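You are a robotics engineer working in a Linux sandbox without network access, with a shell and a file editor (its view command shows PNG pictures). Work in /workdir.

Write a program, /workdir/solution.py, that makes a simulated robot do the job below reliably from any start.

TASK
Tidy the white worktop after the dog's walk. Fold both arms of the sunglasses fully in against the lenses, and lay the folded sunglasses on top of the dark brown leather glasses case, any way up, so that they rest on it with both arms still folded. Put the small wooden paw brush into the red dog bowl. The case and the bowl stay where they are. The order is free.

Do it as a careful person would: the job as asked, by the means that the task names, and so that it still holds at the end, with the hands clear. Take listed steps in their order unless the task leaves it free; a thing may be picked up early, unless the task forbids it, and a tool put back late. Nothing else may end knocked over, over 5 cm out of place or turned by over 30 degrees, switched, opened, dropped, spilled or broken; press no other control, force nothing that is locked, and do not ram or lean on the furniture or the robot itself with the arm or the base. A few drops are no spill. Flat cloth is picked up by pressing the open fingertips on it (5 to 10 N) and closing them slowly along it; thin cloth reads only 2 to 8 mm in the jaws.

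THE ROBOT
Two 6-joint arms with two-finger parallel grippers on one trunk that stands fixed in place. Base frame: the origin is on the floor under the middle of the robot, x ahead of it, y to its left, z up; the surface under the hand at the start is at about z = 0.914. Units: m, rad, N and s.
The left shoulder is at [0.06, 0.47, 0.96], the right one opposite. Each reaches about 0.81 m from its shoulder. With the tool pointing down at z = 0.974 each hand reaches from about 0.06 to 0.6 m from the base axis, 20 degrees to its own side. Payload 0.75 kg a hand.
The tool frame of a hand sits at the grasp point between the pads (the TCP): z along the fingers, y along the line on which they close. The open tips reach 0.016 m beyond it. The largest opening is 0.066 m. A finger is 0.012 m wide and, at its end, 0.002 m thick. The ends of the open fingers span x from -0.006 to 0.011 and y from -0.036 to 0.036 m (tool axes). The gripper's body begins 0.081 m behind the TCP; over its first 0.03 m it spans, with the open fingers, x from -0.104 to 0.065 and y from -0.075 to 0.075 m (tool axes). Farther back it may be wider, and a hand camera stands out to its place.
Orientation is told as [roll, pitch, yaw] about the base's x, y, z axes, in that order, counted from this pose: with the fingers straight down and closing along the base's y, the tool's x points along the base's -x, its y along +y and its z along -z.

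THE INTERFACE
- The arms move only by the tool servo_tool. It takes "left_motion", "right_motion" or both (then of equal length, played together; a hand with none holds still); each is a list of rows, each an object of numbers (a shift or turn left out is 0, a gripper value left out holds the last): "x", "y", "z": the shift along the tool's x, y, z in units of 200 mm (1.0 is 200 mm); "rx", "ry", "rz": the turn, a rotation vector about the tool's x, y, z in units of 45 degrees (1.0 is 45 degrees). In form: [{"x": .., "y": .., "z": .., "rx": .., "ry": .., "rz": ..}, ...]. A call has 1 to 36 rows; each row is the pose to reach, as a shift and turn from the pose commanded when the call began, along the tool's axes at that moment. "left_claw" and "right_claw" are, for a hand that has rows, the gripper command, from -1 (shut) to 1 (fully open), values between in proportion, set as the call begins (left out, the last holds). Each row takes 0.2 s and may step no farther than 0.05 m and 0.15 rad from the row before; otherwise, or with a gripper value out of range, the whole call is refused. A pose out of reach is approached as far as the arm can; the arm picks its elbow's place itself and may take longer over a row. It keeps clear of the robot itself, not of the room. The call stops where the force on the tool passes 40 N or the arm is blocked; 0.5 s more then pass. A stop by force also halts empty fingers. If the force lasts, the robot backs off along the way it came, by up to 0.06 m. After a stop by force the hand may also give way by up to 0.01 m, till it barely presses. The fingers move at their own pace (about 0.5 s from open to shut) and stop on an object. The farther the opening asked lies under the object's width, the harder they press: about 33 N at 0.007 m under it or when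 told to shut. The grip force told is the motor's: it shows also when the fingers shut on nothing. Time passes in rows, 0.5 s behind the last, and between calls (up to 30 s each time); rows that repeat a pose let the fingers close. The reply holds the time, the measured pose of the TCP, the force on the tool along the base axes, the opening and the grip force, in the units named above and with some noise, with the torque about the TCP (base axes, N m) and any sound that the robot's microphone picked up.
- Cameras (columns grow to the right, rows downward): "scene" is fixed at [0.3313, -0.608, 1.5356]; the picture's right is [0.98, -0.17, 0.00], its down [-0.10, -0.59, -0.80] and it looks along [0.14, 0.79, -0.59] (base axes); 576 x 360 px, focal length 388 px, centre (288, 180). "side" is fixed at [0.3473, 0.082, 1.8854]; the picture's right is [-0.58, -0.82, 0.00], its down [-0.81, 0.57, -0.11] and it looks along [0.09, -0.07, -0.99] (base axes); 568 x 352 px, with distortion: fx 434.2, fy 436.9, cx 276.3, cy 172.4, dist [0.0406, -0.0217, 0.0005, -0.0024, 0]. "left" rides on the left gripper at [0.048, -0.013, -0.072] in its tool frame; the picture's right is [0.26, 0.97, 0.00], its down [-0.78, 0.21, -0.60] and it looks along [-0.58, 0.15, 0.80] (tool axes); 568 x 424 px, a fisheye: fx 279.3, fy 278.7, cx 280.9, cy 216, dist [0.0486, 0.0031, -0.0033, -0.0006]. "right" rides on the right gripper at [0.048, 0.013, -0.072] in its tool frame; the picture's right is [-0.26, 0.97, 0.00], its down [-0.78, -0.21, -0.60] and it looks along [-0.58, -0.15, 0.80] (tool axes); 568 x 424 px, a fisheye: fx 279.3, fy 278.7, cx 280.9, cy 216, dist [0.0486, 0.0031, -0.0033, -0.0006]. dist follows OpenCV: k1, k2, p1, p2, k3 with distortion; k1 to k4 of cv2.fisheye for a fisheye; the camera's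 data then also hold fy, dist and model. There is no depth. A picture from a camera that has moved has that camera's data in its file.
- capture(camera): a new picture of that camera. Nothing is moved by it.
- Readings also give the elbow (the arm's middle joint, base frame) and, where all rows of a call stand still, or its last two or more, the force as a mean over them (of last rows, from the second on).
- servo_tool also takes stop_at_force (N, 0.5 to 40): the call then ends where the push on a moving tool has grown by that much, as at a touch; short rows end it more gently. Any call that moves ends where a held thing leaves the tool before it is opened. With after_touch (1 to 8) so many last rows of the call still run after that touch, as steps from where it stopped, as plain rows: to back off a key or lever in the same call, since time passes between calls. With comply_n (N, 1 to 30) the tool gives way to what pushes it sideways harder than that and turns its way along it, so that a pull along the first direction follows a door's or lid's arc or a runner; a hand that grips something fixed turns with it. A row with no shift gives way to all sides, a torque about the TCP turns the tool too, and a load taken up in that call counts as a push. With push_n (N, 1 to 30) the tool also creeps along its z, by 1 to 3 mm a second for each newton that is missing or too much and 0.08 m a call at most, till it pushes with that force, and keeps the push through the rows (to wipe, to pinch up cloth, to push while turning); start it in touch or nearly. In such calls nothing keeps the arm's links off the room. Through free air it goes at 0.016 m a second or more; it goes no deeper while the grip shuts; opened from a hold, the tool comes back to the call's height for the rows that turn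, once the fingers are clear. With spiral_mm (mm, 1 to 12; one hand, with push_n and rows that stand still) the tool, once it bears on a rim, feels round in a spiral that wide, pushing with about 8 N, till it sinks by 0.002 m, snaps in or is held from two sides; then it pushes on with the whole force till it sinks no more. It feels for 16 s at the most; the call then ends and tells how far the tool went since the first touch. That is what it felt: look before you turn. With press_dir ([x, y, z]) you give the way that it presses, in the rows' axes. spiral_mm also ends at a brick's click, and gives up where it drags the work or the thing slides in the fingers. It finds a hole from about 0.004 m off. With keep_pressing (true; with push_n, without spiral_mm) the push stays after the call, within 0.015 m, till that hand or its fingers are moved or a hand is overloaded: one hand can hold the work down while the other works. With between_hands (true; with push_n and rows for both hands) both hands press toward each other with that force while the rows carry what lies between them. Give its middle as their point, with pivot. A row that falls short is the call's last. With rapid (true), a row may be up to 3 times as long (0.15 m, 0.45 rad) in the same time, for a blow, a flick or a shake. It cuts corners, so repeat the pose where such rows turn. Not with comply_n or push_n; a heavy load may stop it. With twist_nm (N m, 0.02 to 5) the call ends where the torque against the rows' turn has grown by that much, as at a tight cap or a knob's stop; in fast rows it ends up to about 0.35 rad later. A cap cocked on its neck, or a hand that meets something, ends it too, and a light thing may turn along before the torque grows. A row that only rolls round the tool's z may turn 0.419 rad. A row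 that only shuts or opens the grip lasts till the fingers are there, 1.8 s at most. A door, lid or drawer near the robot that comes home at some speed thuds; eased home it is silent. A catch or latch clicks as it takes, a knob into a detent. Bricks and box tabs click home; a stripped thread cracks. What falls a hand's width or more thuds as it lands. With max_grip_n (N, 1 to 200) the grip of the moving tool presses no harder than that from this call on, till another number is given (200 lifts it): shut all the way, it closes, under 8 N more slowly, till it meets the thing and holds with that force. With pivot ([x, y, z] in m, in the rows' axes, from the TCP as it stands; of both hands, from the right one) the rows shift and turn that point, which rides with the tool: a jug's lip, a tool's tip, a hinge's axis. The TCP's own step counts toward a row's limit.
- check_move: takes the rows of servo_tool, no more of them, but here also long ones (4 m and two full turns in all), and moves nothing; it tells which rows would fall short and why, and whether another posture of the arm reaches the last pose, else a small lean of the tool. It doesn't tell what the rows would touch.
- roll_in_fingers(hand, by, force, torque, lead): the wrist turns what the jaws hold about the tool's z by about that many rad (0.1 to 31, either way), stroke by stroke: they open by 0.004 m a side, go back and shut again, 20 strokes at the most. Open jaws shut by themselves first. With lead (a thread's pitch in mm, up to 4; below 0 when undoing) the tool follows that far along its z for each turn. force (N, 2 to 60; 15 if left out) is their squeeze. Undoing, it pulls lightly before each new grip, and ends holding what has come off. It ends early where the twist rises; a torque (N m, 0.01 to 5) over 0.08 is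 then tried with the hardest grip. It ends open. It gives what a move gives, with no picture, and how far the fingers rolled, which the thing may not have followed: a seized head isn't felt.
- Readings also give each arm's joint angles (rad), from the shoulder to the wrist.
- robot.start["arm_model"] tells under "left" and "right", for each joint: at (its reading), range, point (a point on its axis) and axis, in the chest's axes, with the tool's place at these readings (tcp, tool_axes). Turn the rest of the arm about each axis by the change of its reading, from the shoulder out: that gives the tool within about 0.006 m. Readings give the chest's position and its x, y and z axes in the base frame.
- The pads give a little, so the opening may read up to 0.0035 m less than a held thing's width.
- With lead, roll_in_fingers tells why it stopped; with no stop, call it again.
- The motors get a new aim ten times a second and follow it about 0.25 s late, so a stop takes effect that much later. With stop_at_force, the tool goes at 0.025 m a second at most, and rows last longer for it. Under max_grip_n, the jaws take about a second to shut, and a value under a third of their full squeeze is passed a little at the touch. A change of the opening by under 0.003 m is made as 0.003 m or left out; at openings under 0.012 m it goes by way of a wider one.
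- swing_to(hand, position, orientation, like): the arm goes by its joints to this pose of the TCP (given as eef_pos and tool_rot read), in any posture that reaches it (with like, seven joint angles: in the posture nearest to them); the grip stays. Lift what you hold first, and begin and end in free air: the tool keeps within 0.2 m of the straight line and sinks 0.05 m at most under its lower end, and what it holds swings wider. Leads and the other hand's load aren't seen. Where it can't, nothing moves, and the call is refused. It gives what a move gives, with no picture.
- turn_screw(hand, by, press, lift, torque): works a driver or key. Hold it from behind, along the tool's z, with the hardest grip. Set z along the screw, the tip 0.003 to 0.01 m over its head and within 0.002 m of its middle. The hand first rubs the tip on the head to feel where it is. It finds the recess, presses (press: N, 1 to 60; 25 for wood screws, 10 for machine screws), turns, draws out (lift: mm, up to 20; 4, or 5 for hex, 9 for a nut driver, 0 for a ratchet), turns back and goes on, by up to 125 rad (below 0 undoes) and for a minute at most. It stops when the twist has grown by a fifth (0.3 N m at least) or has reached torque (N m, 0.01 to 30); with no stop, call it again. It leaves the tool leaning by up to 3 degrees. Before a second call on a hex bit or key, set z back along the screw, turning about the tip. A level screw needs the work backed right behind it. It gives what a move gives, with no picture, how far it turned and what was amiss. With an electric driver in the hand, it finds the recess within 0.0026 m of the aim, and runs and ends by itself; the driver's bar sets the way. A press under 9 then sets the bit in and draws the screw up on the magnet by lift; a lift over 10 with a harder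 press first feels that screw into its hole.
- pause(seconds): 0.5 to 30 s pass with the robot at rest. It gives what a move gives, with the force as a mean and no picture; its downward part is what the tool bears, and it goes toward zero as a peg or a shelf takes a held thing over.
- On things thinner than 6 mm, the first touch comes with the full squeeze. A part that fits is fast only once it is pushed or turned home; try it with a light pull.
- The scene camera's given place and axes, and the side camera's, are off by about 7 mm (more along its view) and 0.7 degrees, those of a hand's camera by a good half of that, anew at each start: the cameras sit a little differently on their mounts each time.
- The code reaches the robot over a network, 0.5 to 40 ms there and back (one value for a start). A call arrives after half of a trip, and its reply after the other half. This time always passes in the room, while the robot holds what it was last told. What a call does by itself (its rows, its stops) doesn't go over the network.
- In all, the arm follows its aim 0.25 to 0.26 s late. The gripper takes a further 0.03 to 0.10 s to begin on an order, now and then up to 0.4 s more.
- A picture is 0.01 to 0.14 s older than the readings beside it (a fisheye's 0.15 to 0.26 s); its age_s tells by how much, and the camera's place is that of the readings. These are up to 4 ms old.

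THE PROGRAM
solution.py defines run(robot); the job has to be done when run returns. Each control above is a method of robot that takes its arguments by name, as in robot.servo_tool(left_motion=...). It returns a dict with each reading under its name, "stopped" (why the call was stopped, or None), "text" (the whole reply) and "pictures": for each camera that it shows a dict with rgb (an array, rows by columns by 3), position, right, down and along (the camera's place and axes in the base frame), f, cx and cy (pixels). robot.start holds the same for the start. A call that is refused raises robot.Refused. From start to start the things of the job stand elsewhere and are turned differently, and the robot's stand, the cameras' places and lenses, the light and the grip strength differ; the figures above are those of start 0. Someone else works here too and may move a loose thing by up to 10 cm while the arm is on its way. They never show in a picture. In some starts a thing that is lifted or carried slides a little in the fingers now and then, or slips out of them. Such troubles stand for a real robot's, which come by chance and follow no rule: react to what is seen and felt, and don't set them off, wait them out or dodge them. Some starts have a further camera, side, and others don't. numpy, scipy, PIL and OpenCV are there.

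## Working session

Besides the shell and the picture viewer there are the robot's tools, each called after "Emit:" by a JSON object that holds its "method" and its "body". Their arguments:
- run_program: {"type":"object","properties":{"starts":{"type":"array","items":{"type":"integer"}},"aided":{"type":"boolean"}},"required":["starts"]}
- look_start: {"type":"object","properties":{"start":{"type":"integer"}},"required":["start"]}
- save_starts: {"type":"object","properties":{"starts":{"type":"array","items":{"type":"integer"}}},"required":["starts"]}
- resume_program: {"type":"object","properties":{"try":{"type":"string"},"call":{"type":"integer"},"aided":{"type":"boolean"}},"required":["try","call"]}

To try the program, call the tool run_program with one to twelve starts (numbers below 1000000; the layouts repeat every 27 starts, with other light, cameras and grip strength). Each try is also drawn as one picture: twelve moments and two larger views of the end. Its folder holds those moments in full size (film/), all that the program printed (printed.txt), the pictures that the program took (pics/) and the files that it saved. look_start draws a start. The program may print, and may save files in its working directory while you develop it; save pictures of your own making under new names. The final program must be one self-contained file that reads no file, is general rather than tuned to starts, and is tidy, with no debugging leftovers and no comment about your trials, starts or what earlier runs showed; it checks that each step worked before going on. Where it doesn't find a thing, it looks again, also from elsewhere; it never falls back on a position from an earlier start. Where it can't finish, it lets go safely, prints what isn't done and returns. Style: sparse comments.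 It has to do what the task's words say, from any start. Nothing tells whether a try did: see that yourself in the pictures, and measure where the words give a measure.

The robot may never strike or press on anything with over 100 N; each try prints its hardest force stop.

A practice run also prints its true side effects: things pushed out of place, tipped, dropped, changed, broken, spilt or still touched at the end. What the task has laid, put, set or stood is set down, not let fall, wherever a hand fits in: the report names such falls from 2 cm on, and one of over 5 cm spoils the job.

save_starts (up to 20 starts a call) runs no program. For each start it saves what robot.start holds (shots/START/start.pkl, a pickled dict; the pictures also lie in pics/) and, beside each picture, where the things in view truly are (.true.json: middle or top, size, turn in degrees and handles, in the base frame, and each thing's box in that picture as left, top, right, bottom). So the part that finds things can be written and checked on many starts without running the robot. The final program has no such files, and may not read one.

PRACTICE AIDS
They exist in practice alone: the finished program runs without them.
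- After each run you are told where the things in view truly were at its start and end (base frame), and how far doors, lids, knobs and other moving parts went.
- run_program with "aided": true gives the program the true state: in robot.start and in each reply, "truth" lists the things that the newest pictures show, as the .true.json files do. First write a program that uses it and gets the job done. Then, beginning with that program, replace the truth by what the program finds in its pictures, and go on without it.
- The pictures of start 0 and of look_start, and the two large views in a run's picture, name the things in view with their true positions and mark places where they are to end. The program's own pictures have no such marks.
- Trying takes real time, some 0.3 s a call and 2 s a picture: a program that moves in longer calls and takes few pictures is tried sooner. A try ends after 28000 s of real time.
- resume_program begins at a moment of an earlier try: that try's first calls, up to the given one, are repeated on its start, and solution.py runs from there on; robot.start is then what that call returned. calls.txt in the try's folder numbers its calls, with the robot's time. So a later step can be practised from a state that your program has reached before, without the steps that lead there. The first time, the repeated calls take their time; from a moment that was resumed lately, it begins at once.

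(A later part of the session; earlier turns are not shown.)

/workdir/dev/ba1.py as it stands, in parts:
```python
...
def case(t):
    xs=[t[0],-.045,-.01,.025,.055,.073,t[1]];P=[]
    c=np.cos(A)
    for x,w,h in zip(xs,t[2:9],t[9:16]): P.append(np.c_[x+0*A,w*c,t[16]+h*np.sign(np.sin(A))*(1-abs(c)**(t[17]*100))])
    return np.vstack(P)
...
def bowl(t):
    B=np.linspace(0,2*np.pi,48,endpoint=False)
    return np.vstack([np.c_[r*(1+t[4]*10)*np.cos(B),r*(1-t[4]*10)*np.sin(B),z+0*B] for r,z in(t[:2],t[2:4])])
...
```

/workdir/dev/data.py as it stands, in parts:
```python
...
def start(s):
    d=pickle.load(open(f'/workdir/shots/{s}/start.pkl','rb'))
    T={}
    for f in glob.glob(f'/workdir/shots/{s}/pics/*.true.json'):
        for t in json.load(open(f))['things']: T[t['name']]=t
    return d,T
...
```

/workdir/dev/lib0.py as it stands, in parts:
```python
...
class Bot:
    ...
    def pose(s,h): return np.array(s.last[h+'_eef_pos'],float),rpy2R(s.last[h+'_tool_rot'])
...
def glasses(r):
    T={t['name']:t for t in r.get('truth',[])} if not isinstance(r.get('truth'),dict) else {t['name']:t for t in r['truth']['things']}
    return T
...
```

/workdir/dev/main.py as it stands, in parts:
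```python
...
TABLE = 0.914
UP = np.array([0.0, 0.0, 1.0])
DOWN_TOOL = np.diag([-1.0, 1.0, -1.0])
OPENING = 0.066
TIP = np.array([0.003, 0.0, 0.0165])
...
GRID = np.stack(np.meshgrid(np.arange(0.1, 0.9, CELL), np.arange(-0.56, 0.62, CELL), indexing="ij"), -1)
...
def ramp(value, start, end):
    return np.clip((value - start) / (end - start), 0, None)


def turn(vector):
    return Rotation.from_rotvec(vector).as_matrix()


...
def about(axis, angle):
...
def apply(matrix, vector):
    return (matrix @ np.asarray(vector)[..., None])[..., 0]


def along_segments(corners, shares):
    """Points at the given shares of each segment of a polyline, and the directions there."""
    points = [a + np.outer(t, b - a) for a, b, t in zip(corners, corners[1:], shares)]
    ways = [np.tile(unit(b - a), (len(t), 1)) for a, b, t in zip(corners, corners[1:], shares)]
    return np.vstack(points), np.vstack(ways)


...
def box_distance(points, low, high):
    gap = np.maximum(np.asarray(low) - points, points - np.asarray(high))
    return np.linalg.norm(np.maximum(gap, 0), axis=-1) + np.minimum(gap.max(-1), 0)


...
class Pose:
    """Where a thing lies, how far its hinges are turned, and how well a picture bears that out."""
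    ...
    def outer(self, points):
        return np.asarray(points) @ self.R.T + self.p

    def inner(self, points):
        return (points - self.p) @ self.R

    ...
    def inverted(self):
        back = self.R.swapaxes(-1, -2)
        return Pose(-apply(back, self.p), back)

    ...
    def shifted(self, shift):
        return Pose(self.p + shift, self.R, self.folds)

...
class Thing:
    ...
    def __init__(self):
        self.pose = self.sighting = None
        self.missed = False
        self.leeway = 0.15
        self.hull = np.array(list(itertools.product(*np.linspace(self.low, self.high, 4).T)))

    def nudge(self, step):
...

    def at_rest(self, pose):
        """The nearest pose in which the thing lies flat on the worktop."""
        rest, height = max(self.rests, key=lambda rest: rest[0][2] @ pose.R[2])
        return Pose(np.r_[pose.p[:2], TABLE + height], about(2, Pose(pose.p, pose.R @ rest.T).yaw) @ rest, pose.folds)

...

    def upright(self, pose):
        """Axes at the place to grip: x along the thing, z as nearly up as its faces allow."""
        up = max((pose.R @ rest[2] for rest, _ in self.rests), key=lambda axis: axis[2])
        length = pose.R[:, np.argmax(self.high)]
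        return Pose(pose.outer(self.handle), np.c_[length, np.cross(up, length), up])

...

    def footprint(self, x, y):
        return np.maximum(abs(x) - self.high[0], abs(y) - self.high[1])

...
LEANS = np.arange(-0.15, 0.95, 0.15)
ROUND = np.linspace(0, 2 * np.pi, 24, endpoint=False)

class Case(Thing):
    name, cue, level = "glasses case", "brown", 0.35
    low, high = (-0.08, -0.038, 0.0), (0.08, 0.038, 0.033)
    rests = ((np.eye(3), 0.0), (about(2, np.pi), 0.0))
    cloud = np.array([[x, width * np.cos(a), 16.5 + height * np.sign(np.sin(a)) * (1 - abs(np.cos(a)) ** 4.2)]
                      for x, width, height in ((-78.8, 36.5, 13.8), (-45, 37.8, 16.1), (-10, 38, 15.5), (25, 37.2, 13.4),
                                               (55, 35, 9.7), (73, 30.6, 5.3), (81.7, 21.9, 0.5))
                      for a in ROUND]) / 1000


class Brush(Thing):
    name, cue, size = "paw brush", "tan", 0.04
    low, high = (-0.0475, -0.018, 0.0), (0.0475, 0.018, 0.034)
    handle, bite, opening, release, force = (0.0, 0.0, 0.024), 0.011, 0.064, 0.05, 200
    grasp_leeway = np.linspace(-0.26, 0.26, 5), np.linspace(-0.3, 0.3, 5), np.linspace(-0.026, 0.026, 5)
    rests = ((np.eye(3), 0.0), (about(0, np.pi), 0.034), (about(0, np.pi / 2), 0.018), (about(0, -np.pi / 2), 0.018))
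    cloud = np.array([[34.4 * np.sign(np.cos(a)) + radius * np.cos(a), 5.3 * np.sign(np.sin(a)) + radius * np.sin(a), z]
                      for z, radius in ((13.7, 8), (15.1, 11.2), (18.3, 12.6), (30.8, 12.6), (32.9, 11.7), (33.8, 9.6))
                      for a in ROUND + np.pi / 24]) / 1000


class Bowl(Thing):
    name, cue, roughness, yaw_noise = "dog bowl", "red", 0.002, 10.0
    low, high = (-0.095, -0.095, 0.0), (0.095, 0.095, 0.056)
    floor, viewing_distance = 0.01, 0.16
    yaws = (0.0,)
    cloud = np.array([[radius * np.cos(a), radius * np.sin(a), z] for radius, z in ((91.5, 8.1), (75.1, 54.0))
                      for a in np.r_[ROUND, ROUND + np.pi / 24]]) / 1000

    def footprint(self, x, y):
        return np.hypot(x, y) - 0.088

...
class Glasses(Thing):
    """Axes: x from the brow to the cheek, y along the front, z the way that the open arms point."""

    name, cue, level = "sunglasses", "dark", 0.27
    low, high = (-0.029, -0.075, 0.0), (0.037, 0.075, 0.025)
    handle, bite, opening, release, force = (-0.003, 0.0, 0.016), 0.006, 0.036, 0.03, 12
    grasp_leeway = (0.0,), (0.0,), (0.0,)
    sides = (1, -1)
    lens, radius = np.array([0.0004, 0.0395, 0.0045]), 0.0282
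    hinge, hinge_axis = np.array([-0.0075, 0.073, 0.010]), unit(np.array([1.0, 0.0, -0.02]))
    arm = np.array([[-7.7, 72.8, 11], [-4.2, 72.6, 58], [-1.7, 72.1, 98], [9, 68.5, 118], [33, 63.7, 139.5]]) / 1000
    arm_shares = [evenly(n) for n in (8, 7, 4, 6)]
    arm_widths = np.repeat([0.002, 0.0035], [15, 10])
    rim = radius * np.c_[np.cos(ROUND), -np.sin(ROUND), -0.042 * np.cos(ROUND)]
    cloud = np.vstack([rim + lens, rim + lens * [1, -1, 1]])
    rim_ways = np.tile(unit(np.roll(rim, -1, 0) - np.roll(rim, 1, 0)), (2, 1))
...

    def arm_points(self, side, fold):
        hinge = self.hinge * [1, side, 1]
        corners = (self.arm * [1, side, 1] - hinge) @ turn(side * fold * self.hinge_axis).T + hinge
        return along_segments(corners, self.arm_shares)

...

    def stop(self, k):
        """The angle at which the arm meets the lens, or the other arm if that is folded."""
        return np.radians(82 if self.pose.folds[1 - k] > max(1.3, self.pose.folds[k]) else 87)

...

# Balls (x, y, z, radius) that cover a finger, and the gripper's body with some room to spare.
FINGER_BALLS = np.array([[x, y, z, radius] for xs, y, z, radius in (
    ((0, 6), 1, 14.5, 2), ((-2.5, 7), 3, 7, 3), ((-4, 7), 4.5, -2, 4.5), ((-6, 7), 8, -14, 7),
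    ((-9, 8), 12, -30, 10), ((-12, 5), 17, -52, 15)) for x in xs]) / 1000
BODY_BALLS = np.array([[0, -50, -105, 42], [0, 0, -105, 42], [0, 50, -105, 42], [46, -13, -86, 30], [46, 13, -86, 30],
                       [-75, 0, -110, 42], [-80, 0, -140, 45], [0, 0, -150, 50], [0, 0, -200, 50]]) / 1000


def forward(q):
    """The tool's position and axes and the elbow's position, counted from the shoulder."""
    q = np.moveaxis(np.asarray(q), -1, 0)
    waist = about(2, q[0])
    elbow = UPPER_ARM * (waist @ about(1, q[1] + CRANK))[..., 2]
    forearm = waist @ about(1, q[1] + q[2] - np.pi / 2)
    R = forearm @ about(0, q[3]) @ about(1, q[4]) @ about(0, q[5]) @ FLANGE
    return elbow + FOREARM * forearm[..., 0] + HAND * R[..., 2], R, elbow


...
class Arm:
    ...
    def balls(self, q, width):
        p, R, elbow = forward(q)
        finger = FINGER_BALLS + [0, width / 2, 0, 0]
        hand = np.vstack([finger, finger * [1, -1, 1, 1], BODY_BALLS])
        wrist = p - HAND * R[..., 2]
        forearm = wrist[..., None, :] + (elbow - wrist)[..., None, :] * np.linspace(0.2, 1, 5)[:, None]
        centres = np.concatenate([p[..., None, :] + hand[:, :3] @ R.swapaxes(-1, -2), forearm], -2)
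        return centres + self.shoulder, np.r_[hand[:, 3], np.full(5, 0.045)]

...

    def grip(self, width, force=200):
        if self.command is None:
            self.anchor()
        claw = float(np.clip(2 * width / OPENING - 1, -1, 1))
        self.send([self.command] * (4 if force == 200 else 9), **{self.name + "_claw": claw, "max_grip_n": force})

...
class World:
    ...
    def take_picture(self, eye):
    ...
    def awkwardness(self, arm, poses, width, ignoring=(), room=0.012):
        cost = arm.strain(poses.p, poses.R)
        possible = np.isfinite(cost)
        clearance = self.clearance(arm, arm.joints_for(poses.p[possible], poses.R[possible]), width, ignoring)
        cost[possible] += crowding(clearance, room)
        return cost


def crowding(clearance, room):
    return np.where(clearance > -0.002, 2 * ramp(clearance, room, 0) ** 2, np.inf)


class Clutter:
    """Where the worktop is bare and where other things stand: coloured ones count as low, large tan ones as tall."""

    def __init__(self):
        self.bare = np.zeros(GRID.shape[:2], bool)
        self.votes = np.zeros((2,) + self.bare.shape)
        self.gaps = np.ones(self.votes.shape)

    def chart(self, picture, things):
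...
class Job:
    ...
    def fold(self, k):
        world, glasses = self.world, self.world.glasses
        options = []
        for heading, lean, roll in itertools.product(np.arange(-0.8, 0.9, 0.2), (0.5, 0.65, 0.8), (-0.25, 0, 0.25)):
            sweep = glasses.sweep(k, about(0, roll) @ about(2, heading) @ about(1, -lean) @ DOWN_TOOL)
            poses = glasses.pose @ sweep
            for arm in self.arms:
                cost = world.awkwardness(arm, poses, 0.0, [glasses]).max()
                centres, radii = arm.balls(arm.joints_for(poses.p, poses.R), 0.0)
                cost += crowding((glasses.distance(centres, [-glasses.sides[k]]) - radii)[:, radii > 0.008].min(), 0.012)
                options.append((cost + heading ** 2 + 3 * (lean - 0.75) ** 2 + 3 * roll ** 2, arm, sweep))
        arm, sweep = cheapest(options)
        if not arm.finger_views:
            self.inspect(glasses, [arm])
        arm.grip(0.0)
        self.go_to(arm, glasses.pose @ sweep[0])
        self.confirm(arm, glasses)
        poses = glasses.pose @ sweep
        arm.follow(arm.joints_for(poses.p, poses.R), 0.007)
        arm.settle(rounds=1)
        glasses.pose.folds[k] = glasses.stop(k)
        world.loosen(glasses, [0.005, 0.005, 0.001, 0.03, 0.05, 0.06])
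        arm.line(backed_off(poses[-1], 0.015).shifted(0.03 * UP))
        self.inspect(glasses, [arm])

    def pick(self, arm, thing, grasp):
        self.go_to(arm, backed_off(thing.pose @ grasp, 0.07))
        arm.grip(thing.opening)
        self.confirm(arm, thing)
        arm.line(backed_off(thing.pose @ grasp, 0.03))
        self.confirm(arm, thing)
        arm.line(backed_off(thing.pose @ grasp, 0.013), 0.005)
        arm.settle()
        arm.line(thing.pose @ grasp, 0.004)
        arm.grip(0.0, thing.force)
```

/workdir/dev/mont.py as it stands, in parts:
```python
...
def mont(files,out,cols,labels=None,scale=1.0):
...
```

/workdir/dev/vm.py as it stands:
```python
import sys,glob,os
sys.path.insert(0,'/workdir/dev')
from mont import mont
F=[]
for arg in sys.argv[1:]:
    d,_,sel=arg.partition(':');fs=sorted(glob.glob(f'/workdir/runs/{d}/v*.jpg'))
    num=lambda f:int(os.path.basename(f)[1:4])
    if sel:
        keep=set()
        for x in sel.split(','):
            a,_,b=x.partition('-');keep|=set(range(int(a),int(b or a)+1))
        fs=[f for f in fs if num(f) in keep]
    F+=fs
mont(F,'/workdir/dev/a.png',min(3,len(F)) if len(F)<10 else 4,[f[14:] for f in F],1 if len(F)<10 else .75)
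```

View /workdir/dev/a.png

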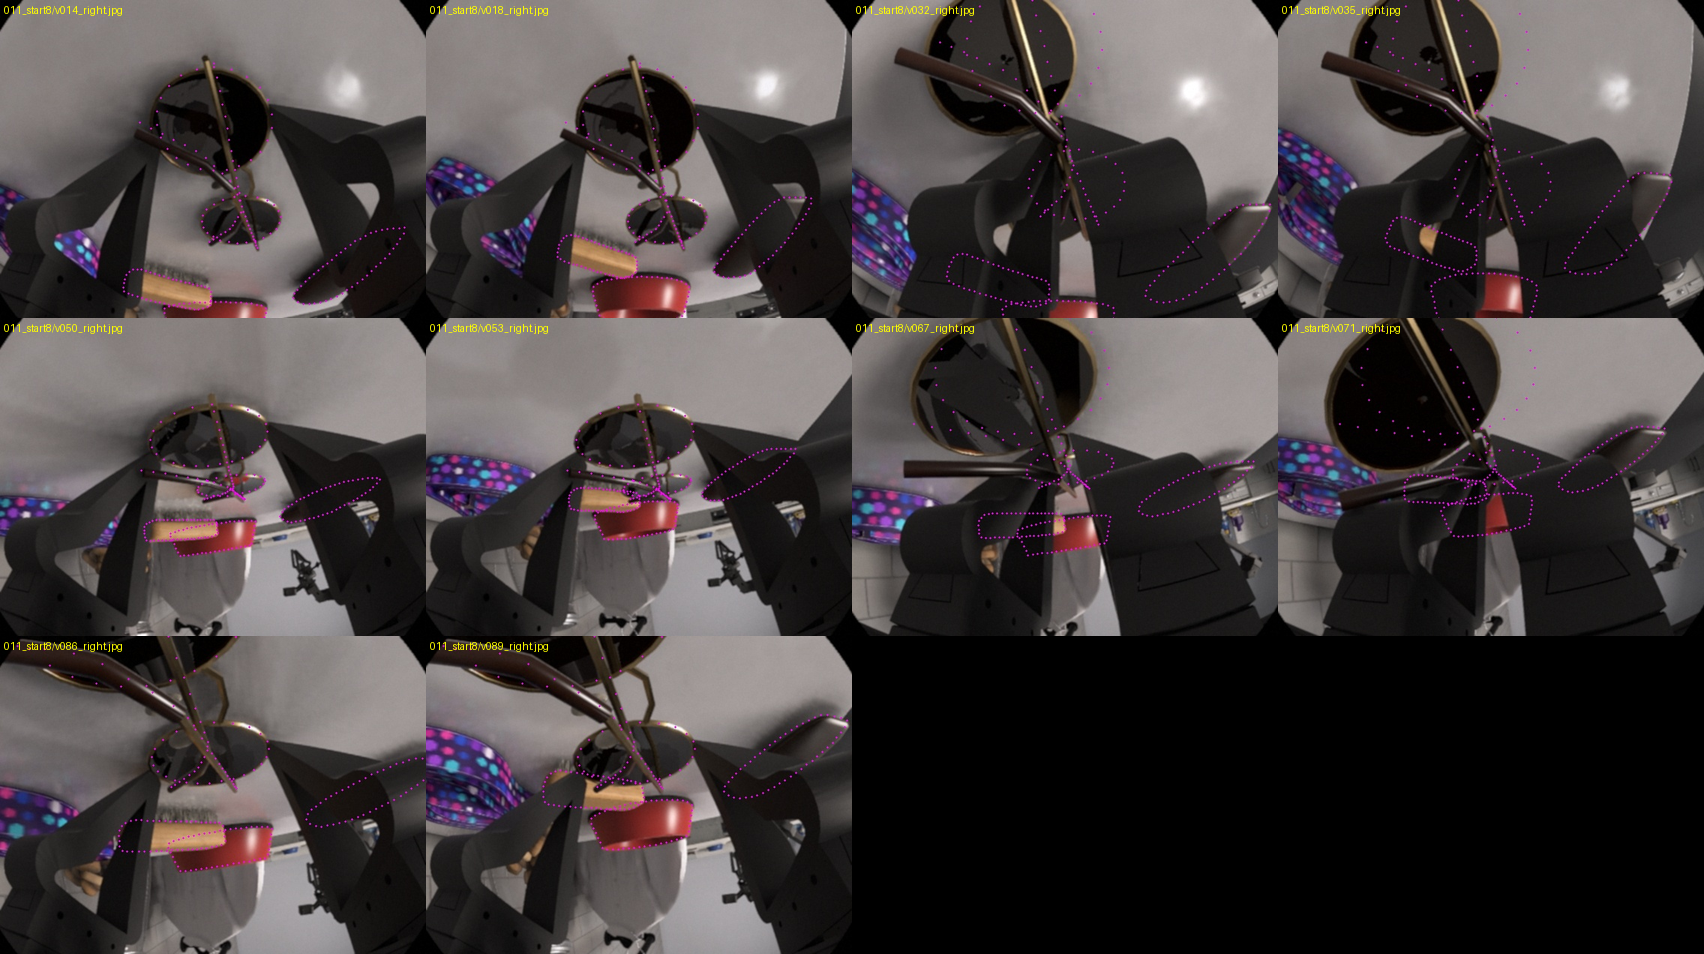

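```bash
cd /workdir
python - <<'E'
p='/workdir/src/1_base.py'; s=open(p).read()
s=s.replace('''

BALL = ''','''

def polyline_distance(points, corners):
    rel, ways = points[..., None, :] - corners[:-1], np.diff(corners, axis=0)
    shares = np.clip((rel * ways).sum(-1) / (ways * ways).sum(-1), 0, 1)
    return np.linalg.norm(rel - shares[..., None] * ways, axis=-1).min(-1)


def combinations(*values):
    return np.array(list(itertools.product(*values))).T


def crowding(clearance, room):
    return np.where(clearance > -0.002, 2 * ramp(clearance, room, 0) ** 2, np.inf)


def finger_balls(width):
    finger = FINGER_BALLS + [0, width / 2, 0, 0]
    return np.vstack([finger, finger * [1, -1, 1, 1]])


BALL = ''')
s=s.replace('''
CELL = ''','''
# Balls (x, y, z, radius) that cover a finger, and the gripper's body with some room to spare.
FINGER_BALLS = np.array([[x, y, z, radius] for xs, y, z, radius in (
    ((0, 6), 2, 15, 2), ((-1, 6.5), 2.5, 11, 2.5), ((-2.5, 7), 3, 6, 3), ((-4, 7), 4.5, -2, 4.5), ((-6, 7), 8, -14, 7),
    ((-9, 8), 12, -30, 10), ((-12, 5), 17, -52, 15)) for x in xs]) / 1000
BODY_BALLS = np.array([[0, -50, -105, 42], [0, 0, -105, 42], [0, 50, -105, 42], [46, -13, -86, 30], [46, 13, -86, 30],
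                       [-75, 0, -110, 42], [-80, 0, -140, 45], [0, 0, -150, 50], [0, 0, -200, 50]]) / 1000

CELL = ''')
open(p,'w').write(s)

p='/workdir/src/4_arm.py'; s=open(p).read()
a=s.index("\n# Balls (x, y");b=s.index("\n\ndef forward")
s=s[:a]+s[b:]
s=s.replace('''        finger = FINGER_BALLS + [0, width / 2, 0, 0]
        hand = np.vstack([finger, finger * [1, -1, 1, 1], BODY_BALLS])
''','''        hand = np.vstack([finger_balls(width), BODY_BALLS])
''')
s=s.replace("def grip(self, width, force=200):","def grip(self, width):")
s=s.replace('''[self.command] * (4 if force == 200 else 9), **{self.name + "_claw": claw, "max_grip_n": force})''','''[self.command] * 4, **{self.name + "_claw": claw})''')
open(p,'w').write(s)

p='/workdir/src/5_world.py'; s=open(p).read()
a=s.index("def crowding");b=s.index("class Clutter")
s=s[:a]+s[b:]
open(p,'w').write(s)

p='/workdir/src/3_things.py'; s=open(p).read()
a=s.index("    def upright(self");b=s.index("    def footprint(self, x, y):\n        return np.maximum")
s=s[:a]+s[b:]
s=s.replace('''    def at_rest(self, pose):
        """The nearest pose in which the thing lies flat on the worktop."""
        rest, height = max(self.rests, key=lambda rest: rest[0][2] @ pose.R[2])
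''','''    def nearest_rest(self, pose):
        return max(self.rests, key=lambda rest: rest[0][2] @ pose.R[2])

    def at_rest(self, pose):
        """The nearest pose in which the thing lies flat on the worktop."""
        rest, height = self.nearest_rest(pose)
''')
s=s.replace('''    handle, bite, opening, release, force = (0.0, 0.0, 0.024), 0.011, 0.064, 0.05, 200
    grasp_leeway = np.linspace(-0.26, 0.26, 5), np.linspace(-0.3, 0.3, 5), np.linspace(-0.026, 0.026, 5)
''','''    middle, release, held_widths = np.array([0.0, 0.0, 0.023]), 0.052, (0.012, 0.05)
''')
s=s.replace('''                      for a in ROUND + np.pi / 24]) / 1000

''','''                      for a in ROUND + np.pi / 24]) / 1000

    def grasps(self, pose):
        """Tool poses that take the block across its length, and what speaks against each."""
        flip, lean, roll, skew, shift = combinations((0, np.pi), LEANS, *np.outer((0.26, 0.3, 0.026), (-1, -0.5, 0, 0.5, 1)))
        R = pose.R @ self.nearest_rest(pose)[0].T @ about(2, flip + skew) @ about(0, roll) @ about(1, -lean) @ DOWN_TOOL
        p = pose.outer(self.middle + np.outer(shift, [1, 0, 0])) + apply(R, 0.009 * UP - TIP)
        cost = lean_cost(lean) + (roll / 0.3) ** 2 + (skew / 0.35) ** 2 + (shift / 0.035) ** 2
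        return kept_above(Pose(p, R), TABLE + 0.006), cost

''')
s=s.replace('''    handle, bite, opening, release, force = (-0.003, 0.0, 0.016), 0.006, 0.036, 0.03, 12
    grasp_leeway = (0.0,), (0.0,), (0.0,)
''','''    middle, release, held_widths = np.array([0.0, 0.0, 0.005]), OPENING, (0.05, 0.0615)
''')
a=s.index("    def arm_points(self");b=s.index("    def stop(self")
s=s[:a]+'''    def arm_corners(self, side, fold):
        hinge = self.hinge * [1, side, 1]
        return (self.arm * [1, side, 1] - hinge) @ turn(side * fold * self.hinge_axis).T + hinge

    def arm_points(self, side, fold):
        return along_segments(self.arm_corners(side, fold), self.arm_shares)

    def arm_distance(self, pose, points, k):
        return polyline_distance(pose.inner(points), self.arm_corners(self.sides[k], pose.folds[k])) - 0.002

    def distance(self, points):
        front = box_distance(self.pose.inner(points), self.low, (0.029, 0.075, 0.009))
        return np.min([front] + [self.arm_distance(self.pose, points, k) for k in (0, 1)], 0)

    def grasps(self, pose):
        """Tool poses that take one lens across its rim, clear of the arms, and what speaks against each."""
        side, flip, lean, skew = combinations(self.sides, (0, np.pi), LEANS, np.arange(-0.1, 0.8, 0.17))
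        upright = about(1, np.pi * (pose.R[2, 2] < 0))
        R = pose.R @ about(2, np.pi / 2 + flip - side * skew) @ upright @ about(1, -lean) @ DOWN_TOOL
        p = pose.outer(self.lens * np.c_[side * side, side, side * side]) + apply(R, 0.005 * UP - TIP)
        poses = kept_above(Pose(p, R), TABLE + 0.0005)
        balls = finger_balls(2 * self.radius)
        centres = poses.p[:, None] + balls[:, :3] @ R.swapaxes(1, 2)
        clearance = np.min([self.arm_distance(pose, centres, k) - balls[:, 3] for k in (0, 1)], (0, 2))
        return poses, lean_cost(lean) + ((skew - 0.2) / 0.6) ** 2 + crowding(clearance, 0.007)

'''+s[b:]
s=s.replace('''class Case(Thing):''','''def lean_cost(lean):
    return (lean / 0.9) ** 4 + 0.3 * lean ** 2


def kept_above(poses, level):
    """The tool poses, raised where a corner of an open fingertip would be under the level."""
    corners = TIP + combinations((-0.005, 0.005), (-OPENING / 2, OPENING / 2), (0,)).T
    lowest = poses.p[:, 2] + (poses.R[:, 2] @ corners.T).min(1)
    return poses.shifted(np.outer(np.maximum(level - lowest, 0), UP))


class Case(Thing):''')
open(p,'w').write(s)

p='/workdir/src/6_job.py'; s=open(p).read()
s=s.replace('''np.array(list(itertools.product(
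            np.arange(-1.6, 1.7, 0.2), np.arange(0.1, 0.85, 0.1), (0, 0.03, 0.06, 0.1)))).T''','''combinations(np.arange(-1.6, 1.7, 0.2), np.arange(0.1, 0.85, 0.1), (0, 0.03, 0.06, 0.1))''')
s=s.replace("glasses.distance(centres, [-glasses.sides[k]])","glasses.arm_distance(glasses.pose, centres, 1 - k)")
s=s[:s.index("    def pick(self")]+'''    def places(self, thing, pose):
        """Poses in which the thing may end, and what speaks against each."""
        world = self.world
        rest, height = thing.nearest_rest(pose)
        lying = Pose(height * UP - rest @ thing.middle * [1, 1, 0], rest)
        if thing is world.brush:
            yaw, tilt = combinations(ROUND, np.linspace(-0.3, 0.3, 5))
            p = world.bowl.pose.p + np.outer(world.bowl.floor + 0.045 * abs(tilt), UP)
            return Pose(p, about(2, yaw) @ about(1, tilt)) @ lying, (tilt / 0.3) ** 2
        flip, askew = combinations((-1, 1), np.linspace(-0.24, 0.24, 5))
        R = about(1, 0.04) @ about(2, flip * np.pi / 2 + askew)
        return world.case.pose @ Pose(np.tile(world.case.top, (len(R), 1)), R) @ lying, (askew / 0.2) ** 2

    def best_transfer(self, thing, pose, tried=30):
        """The cost, the arm and the grasp of the easiest way from the pose to where the thing belongs."""
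        world = self.world
        (grasps, grasp_costs), (places, place_costs) = thing.grasps(pose), self.places(thing, pose)
        best = np.inf, None, None
        for arm in self.arms:
            costs = grasp_costs + world.awkwardness(arm, grasps, OPENING, [thing])
            for i in np.argsort(costs)[:tried]:
                if costs[i] < best[0]:
                    grasp = pose.inverted() @ grasps[i]
                    cost = costs[i] + (place_costs + self.placing_costs(arm, thing, places @ grasp)).min()
                    if cost < best[0]:
                        best = cost, arm, grasp
        return best

    def placing_costs(self, arm, thing, poses):
        world = self.world
        return world.awkwardness(arm, poses, thing.release, [thing, world.case] if thing is world.glasses else [thing])
'''
open(p,'w').write(s)
p='/workdir/src/3_things.py'; s=open(p).read()
s=s.replace('''(0.08, 0.038, 0.033)
''','''(0.08, 0.038, 0.033)
    top = np.array([-0.008, 0.0, 0.032])
''')
open(p,'w').write(s)
E
sh dev/build.sh
cat > dev/t_plan.py <<'E'
import sys,time,pickle;sys.path.insert(0,'dev')
from main import *
from data import *
class R:
    def capture(s,camera): return s.start
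N=['dog food bowl','pair of sunglasses','leather glasses case','paw brush']
def setup(s):
    r=R();r.start,T=start(s);j=Job(r);w=j.world
    for t,n in zip(w.things,N): t.pose=Pose(np.r_[T[n]['centre'][:2],TABLE],about(2,np.radians(T[n]['yaw']+90*(t is w.glasses))),np.radians([87,82]) if t is w.glasses else ())
    for c in w.cameras: w.clutter.chart(w.take_picture(c),w.things)
    return j,w
if __name__=='__main__':
  from mont import mont
  ims=[]
  for s in range(27):
    j,w=setup(s);o=[];t0=time.time()
    for t,f in((w.glasses,[87,82]),(w.glasses,[82,87]),(w.brush,[])):
        t.pose.folds=np.radians(f)
        c,a,g=j.best_transfer(t,t.pose,200);o.append(f'{c:5.2f} {a.name[0] if a else "-"} lean {np.arccos(-g.R[2,2]) if a else 0:.2f}')
    print(s,' | '.join(o),round(time.time()-t0,1))
    im=np.dstack([w.clutter.bare*120]*3).astype(np.uint8);im[w.clutter.gaps[0]==0]=[0,0,255];im[w.clutter.gaps[1]==0]=[255,200,0]
    for t in w.things: im[t.distance(np.dstack([GRID,np.full(GRID.shape[:2],TABLE+.005)]))<0]=[0,255,0]
    ims.append(im[::-1,::-1].copy())
  mont(ims,'dev/a.png',6,list(range(27)))
E
python dev/t_plan.py
```

```text
0  0.14 r lean 0.15 |  0.14 r lean 0.15 |   inf - lean 0.00 0.0
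1  0.17 r lean 0.15 |  0.17 r lean 0.15 |  1.58 l lean 0.75 0.1
2  0.21 r lean 0.30 |  0.21 r lean 0.30 |   inf - lean 0.00 0.0
3  0.27 l lean 0.30 |  0.25 l lean 0.30 |  0.11 l lean 0.30 0.1
4  0.24 r lean 0.30 |  0.24 r lean 0.30 |   inf - lean 0.00 0.0
5  0.14 r lean 0.15 |  0.14 r lean 0.15 |  4.30 l lean 0.91 0.1
6  0.17 r lean 0.30 |  0.17 r lean 0.30 |  0.09 l lean 0.30 0.1
7  0.28 l lean 0.30 |  0.27 l lean 0.30 |  0.40 l lean 0.33 0.1
8  0.08 r lean 0.00 |  0.08 r lean 0.00 |  1.10 l lean 0.75 0.1
9  0.19 l lean 0.45 |  0.19 l lean 0.45 |  0.14 l lean 0.15 0.1
10  0.51 r lean 0.60 |  0.53 r lean 0.60 |  2.72 l lean 0.65 0.1
11  0.16 l lean 0.15 |  0.16 l lean 0.15 |  0.00 l lean 0.00 0.1
12  0.27 r lean 0.45 |  0.27 r lean 0.45 |  2.58 l lean 0.90 0.1
13  0.48 l lean 0.60 |  0.48 l lean 0.60 |  0.75 l lean 0.45 0.1
14  0.70 r lean 0.60 |  0.70 r lean 0.60 |  1.38 l lean 0.75 0.1
15  0.17 l lean 0.45 |  0.17 l lean 0.45 |  0.04 l lean 0.15 0.1
16  0.30 r lean 0.30 |  0.43 r lean 0.15 |  1.84 l lean 0.52 0.1
17  0.22 r lean 0.30 |  0.22 r lean 0.30 |  2.35 l lean 0.90 0.1
18  0.20 r lean 0.30 |  0.20 r lean 0.30 |  1.06 l lean 0.75 0.1
19  0.14 r lean 0.15 |  0.14 r lean 0.15 |  0.99 l lean 0.60 0.2
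20  0.16 r lean 0.15 |  0.16 r lean 0.15 |  0.46 l lean 0.47 0.1
21  1.28 r lean 0.60 |  1.28 r lean 0.60 |  5.00 l lean 0.79 0.1
22  0.14 r lean 0.15 |  0.14 r lean 0.15 |  1.54 r lean 0.45 0.1
23  0.72 r lean 0.60 |  1.10 r lean 0.60 |  1.63 l lean 0.52 0.1
24  0.11 l lean 0.30 |  0.11 l lean 0.30 |  0.02 l lean 0.00 0.1
25  0.16 r lean 0.30 |  0.16 r lean 0.30 |  0.02 l lean 0.00 0.1
26  0.91 r lean 0.75 |  1.09 r lean 0.75 |  1.99 l lean 0.76 0.2
```

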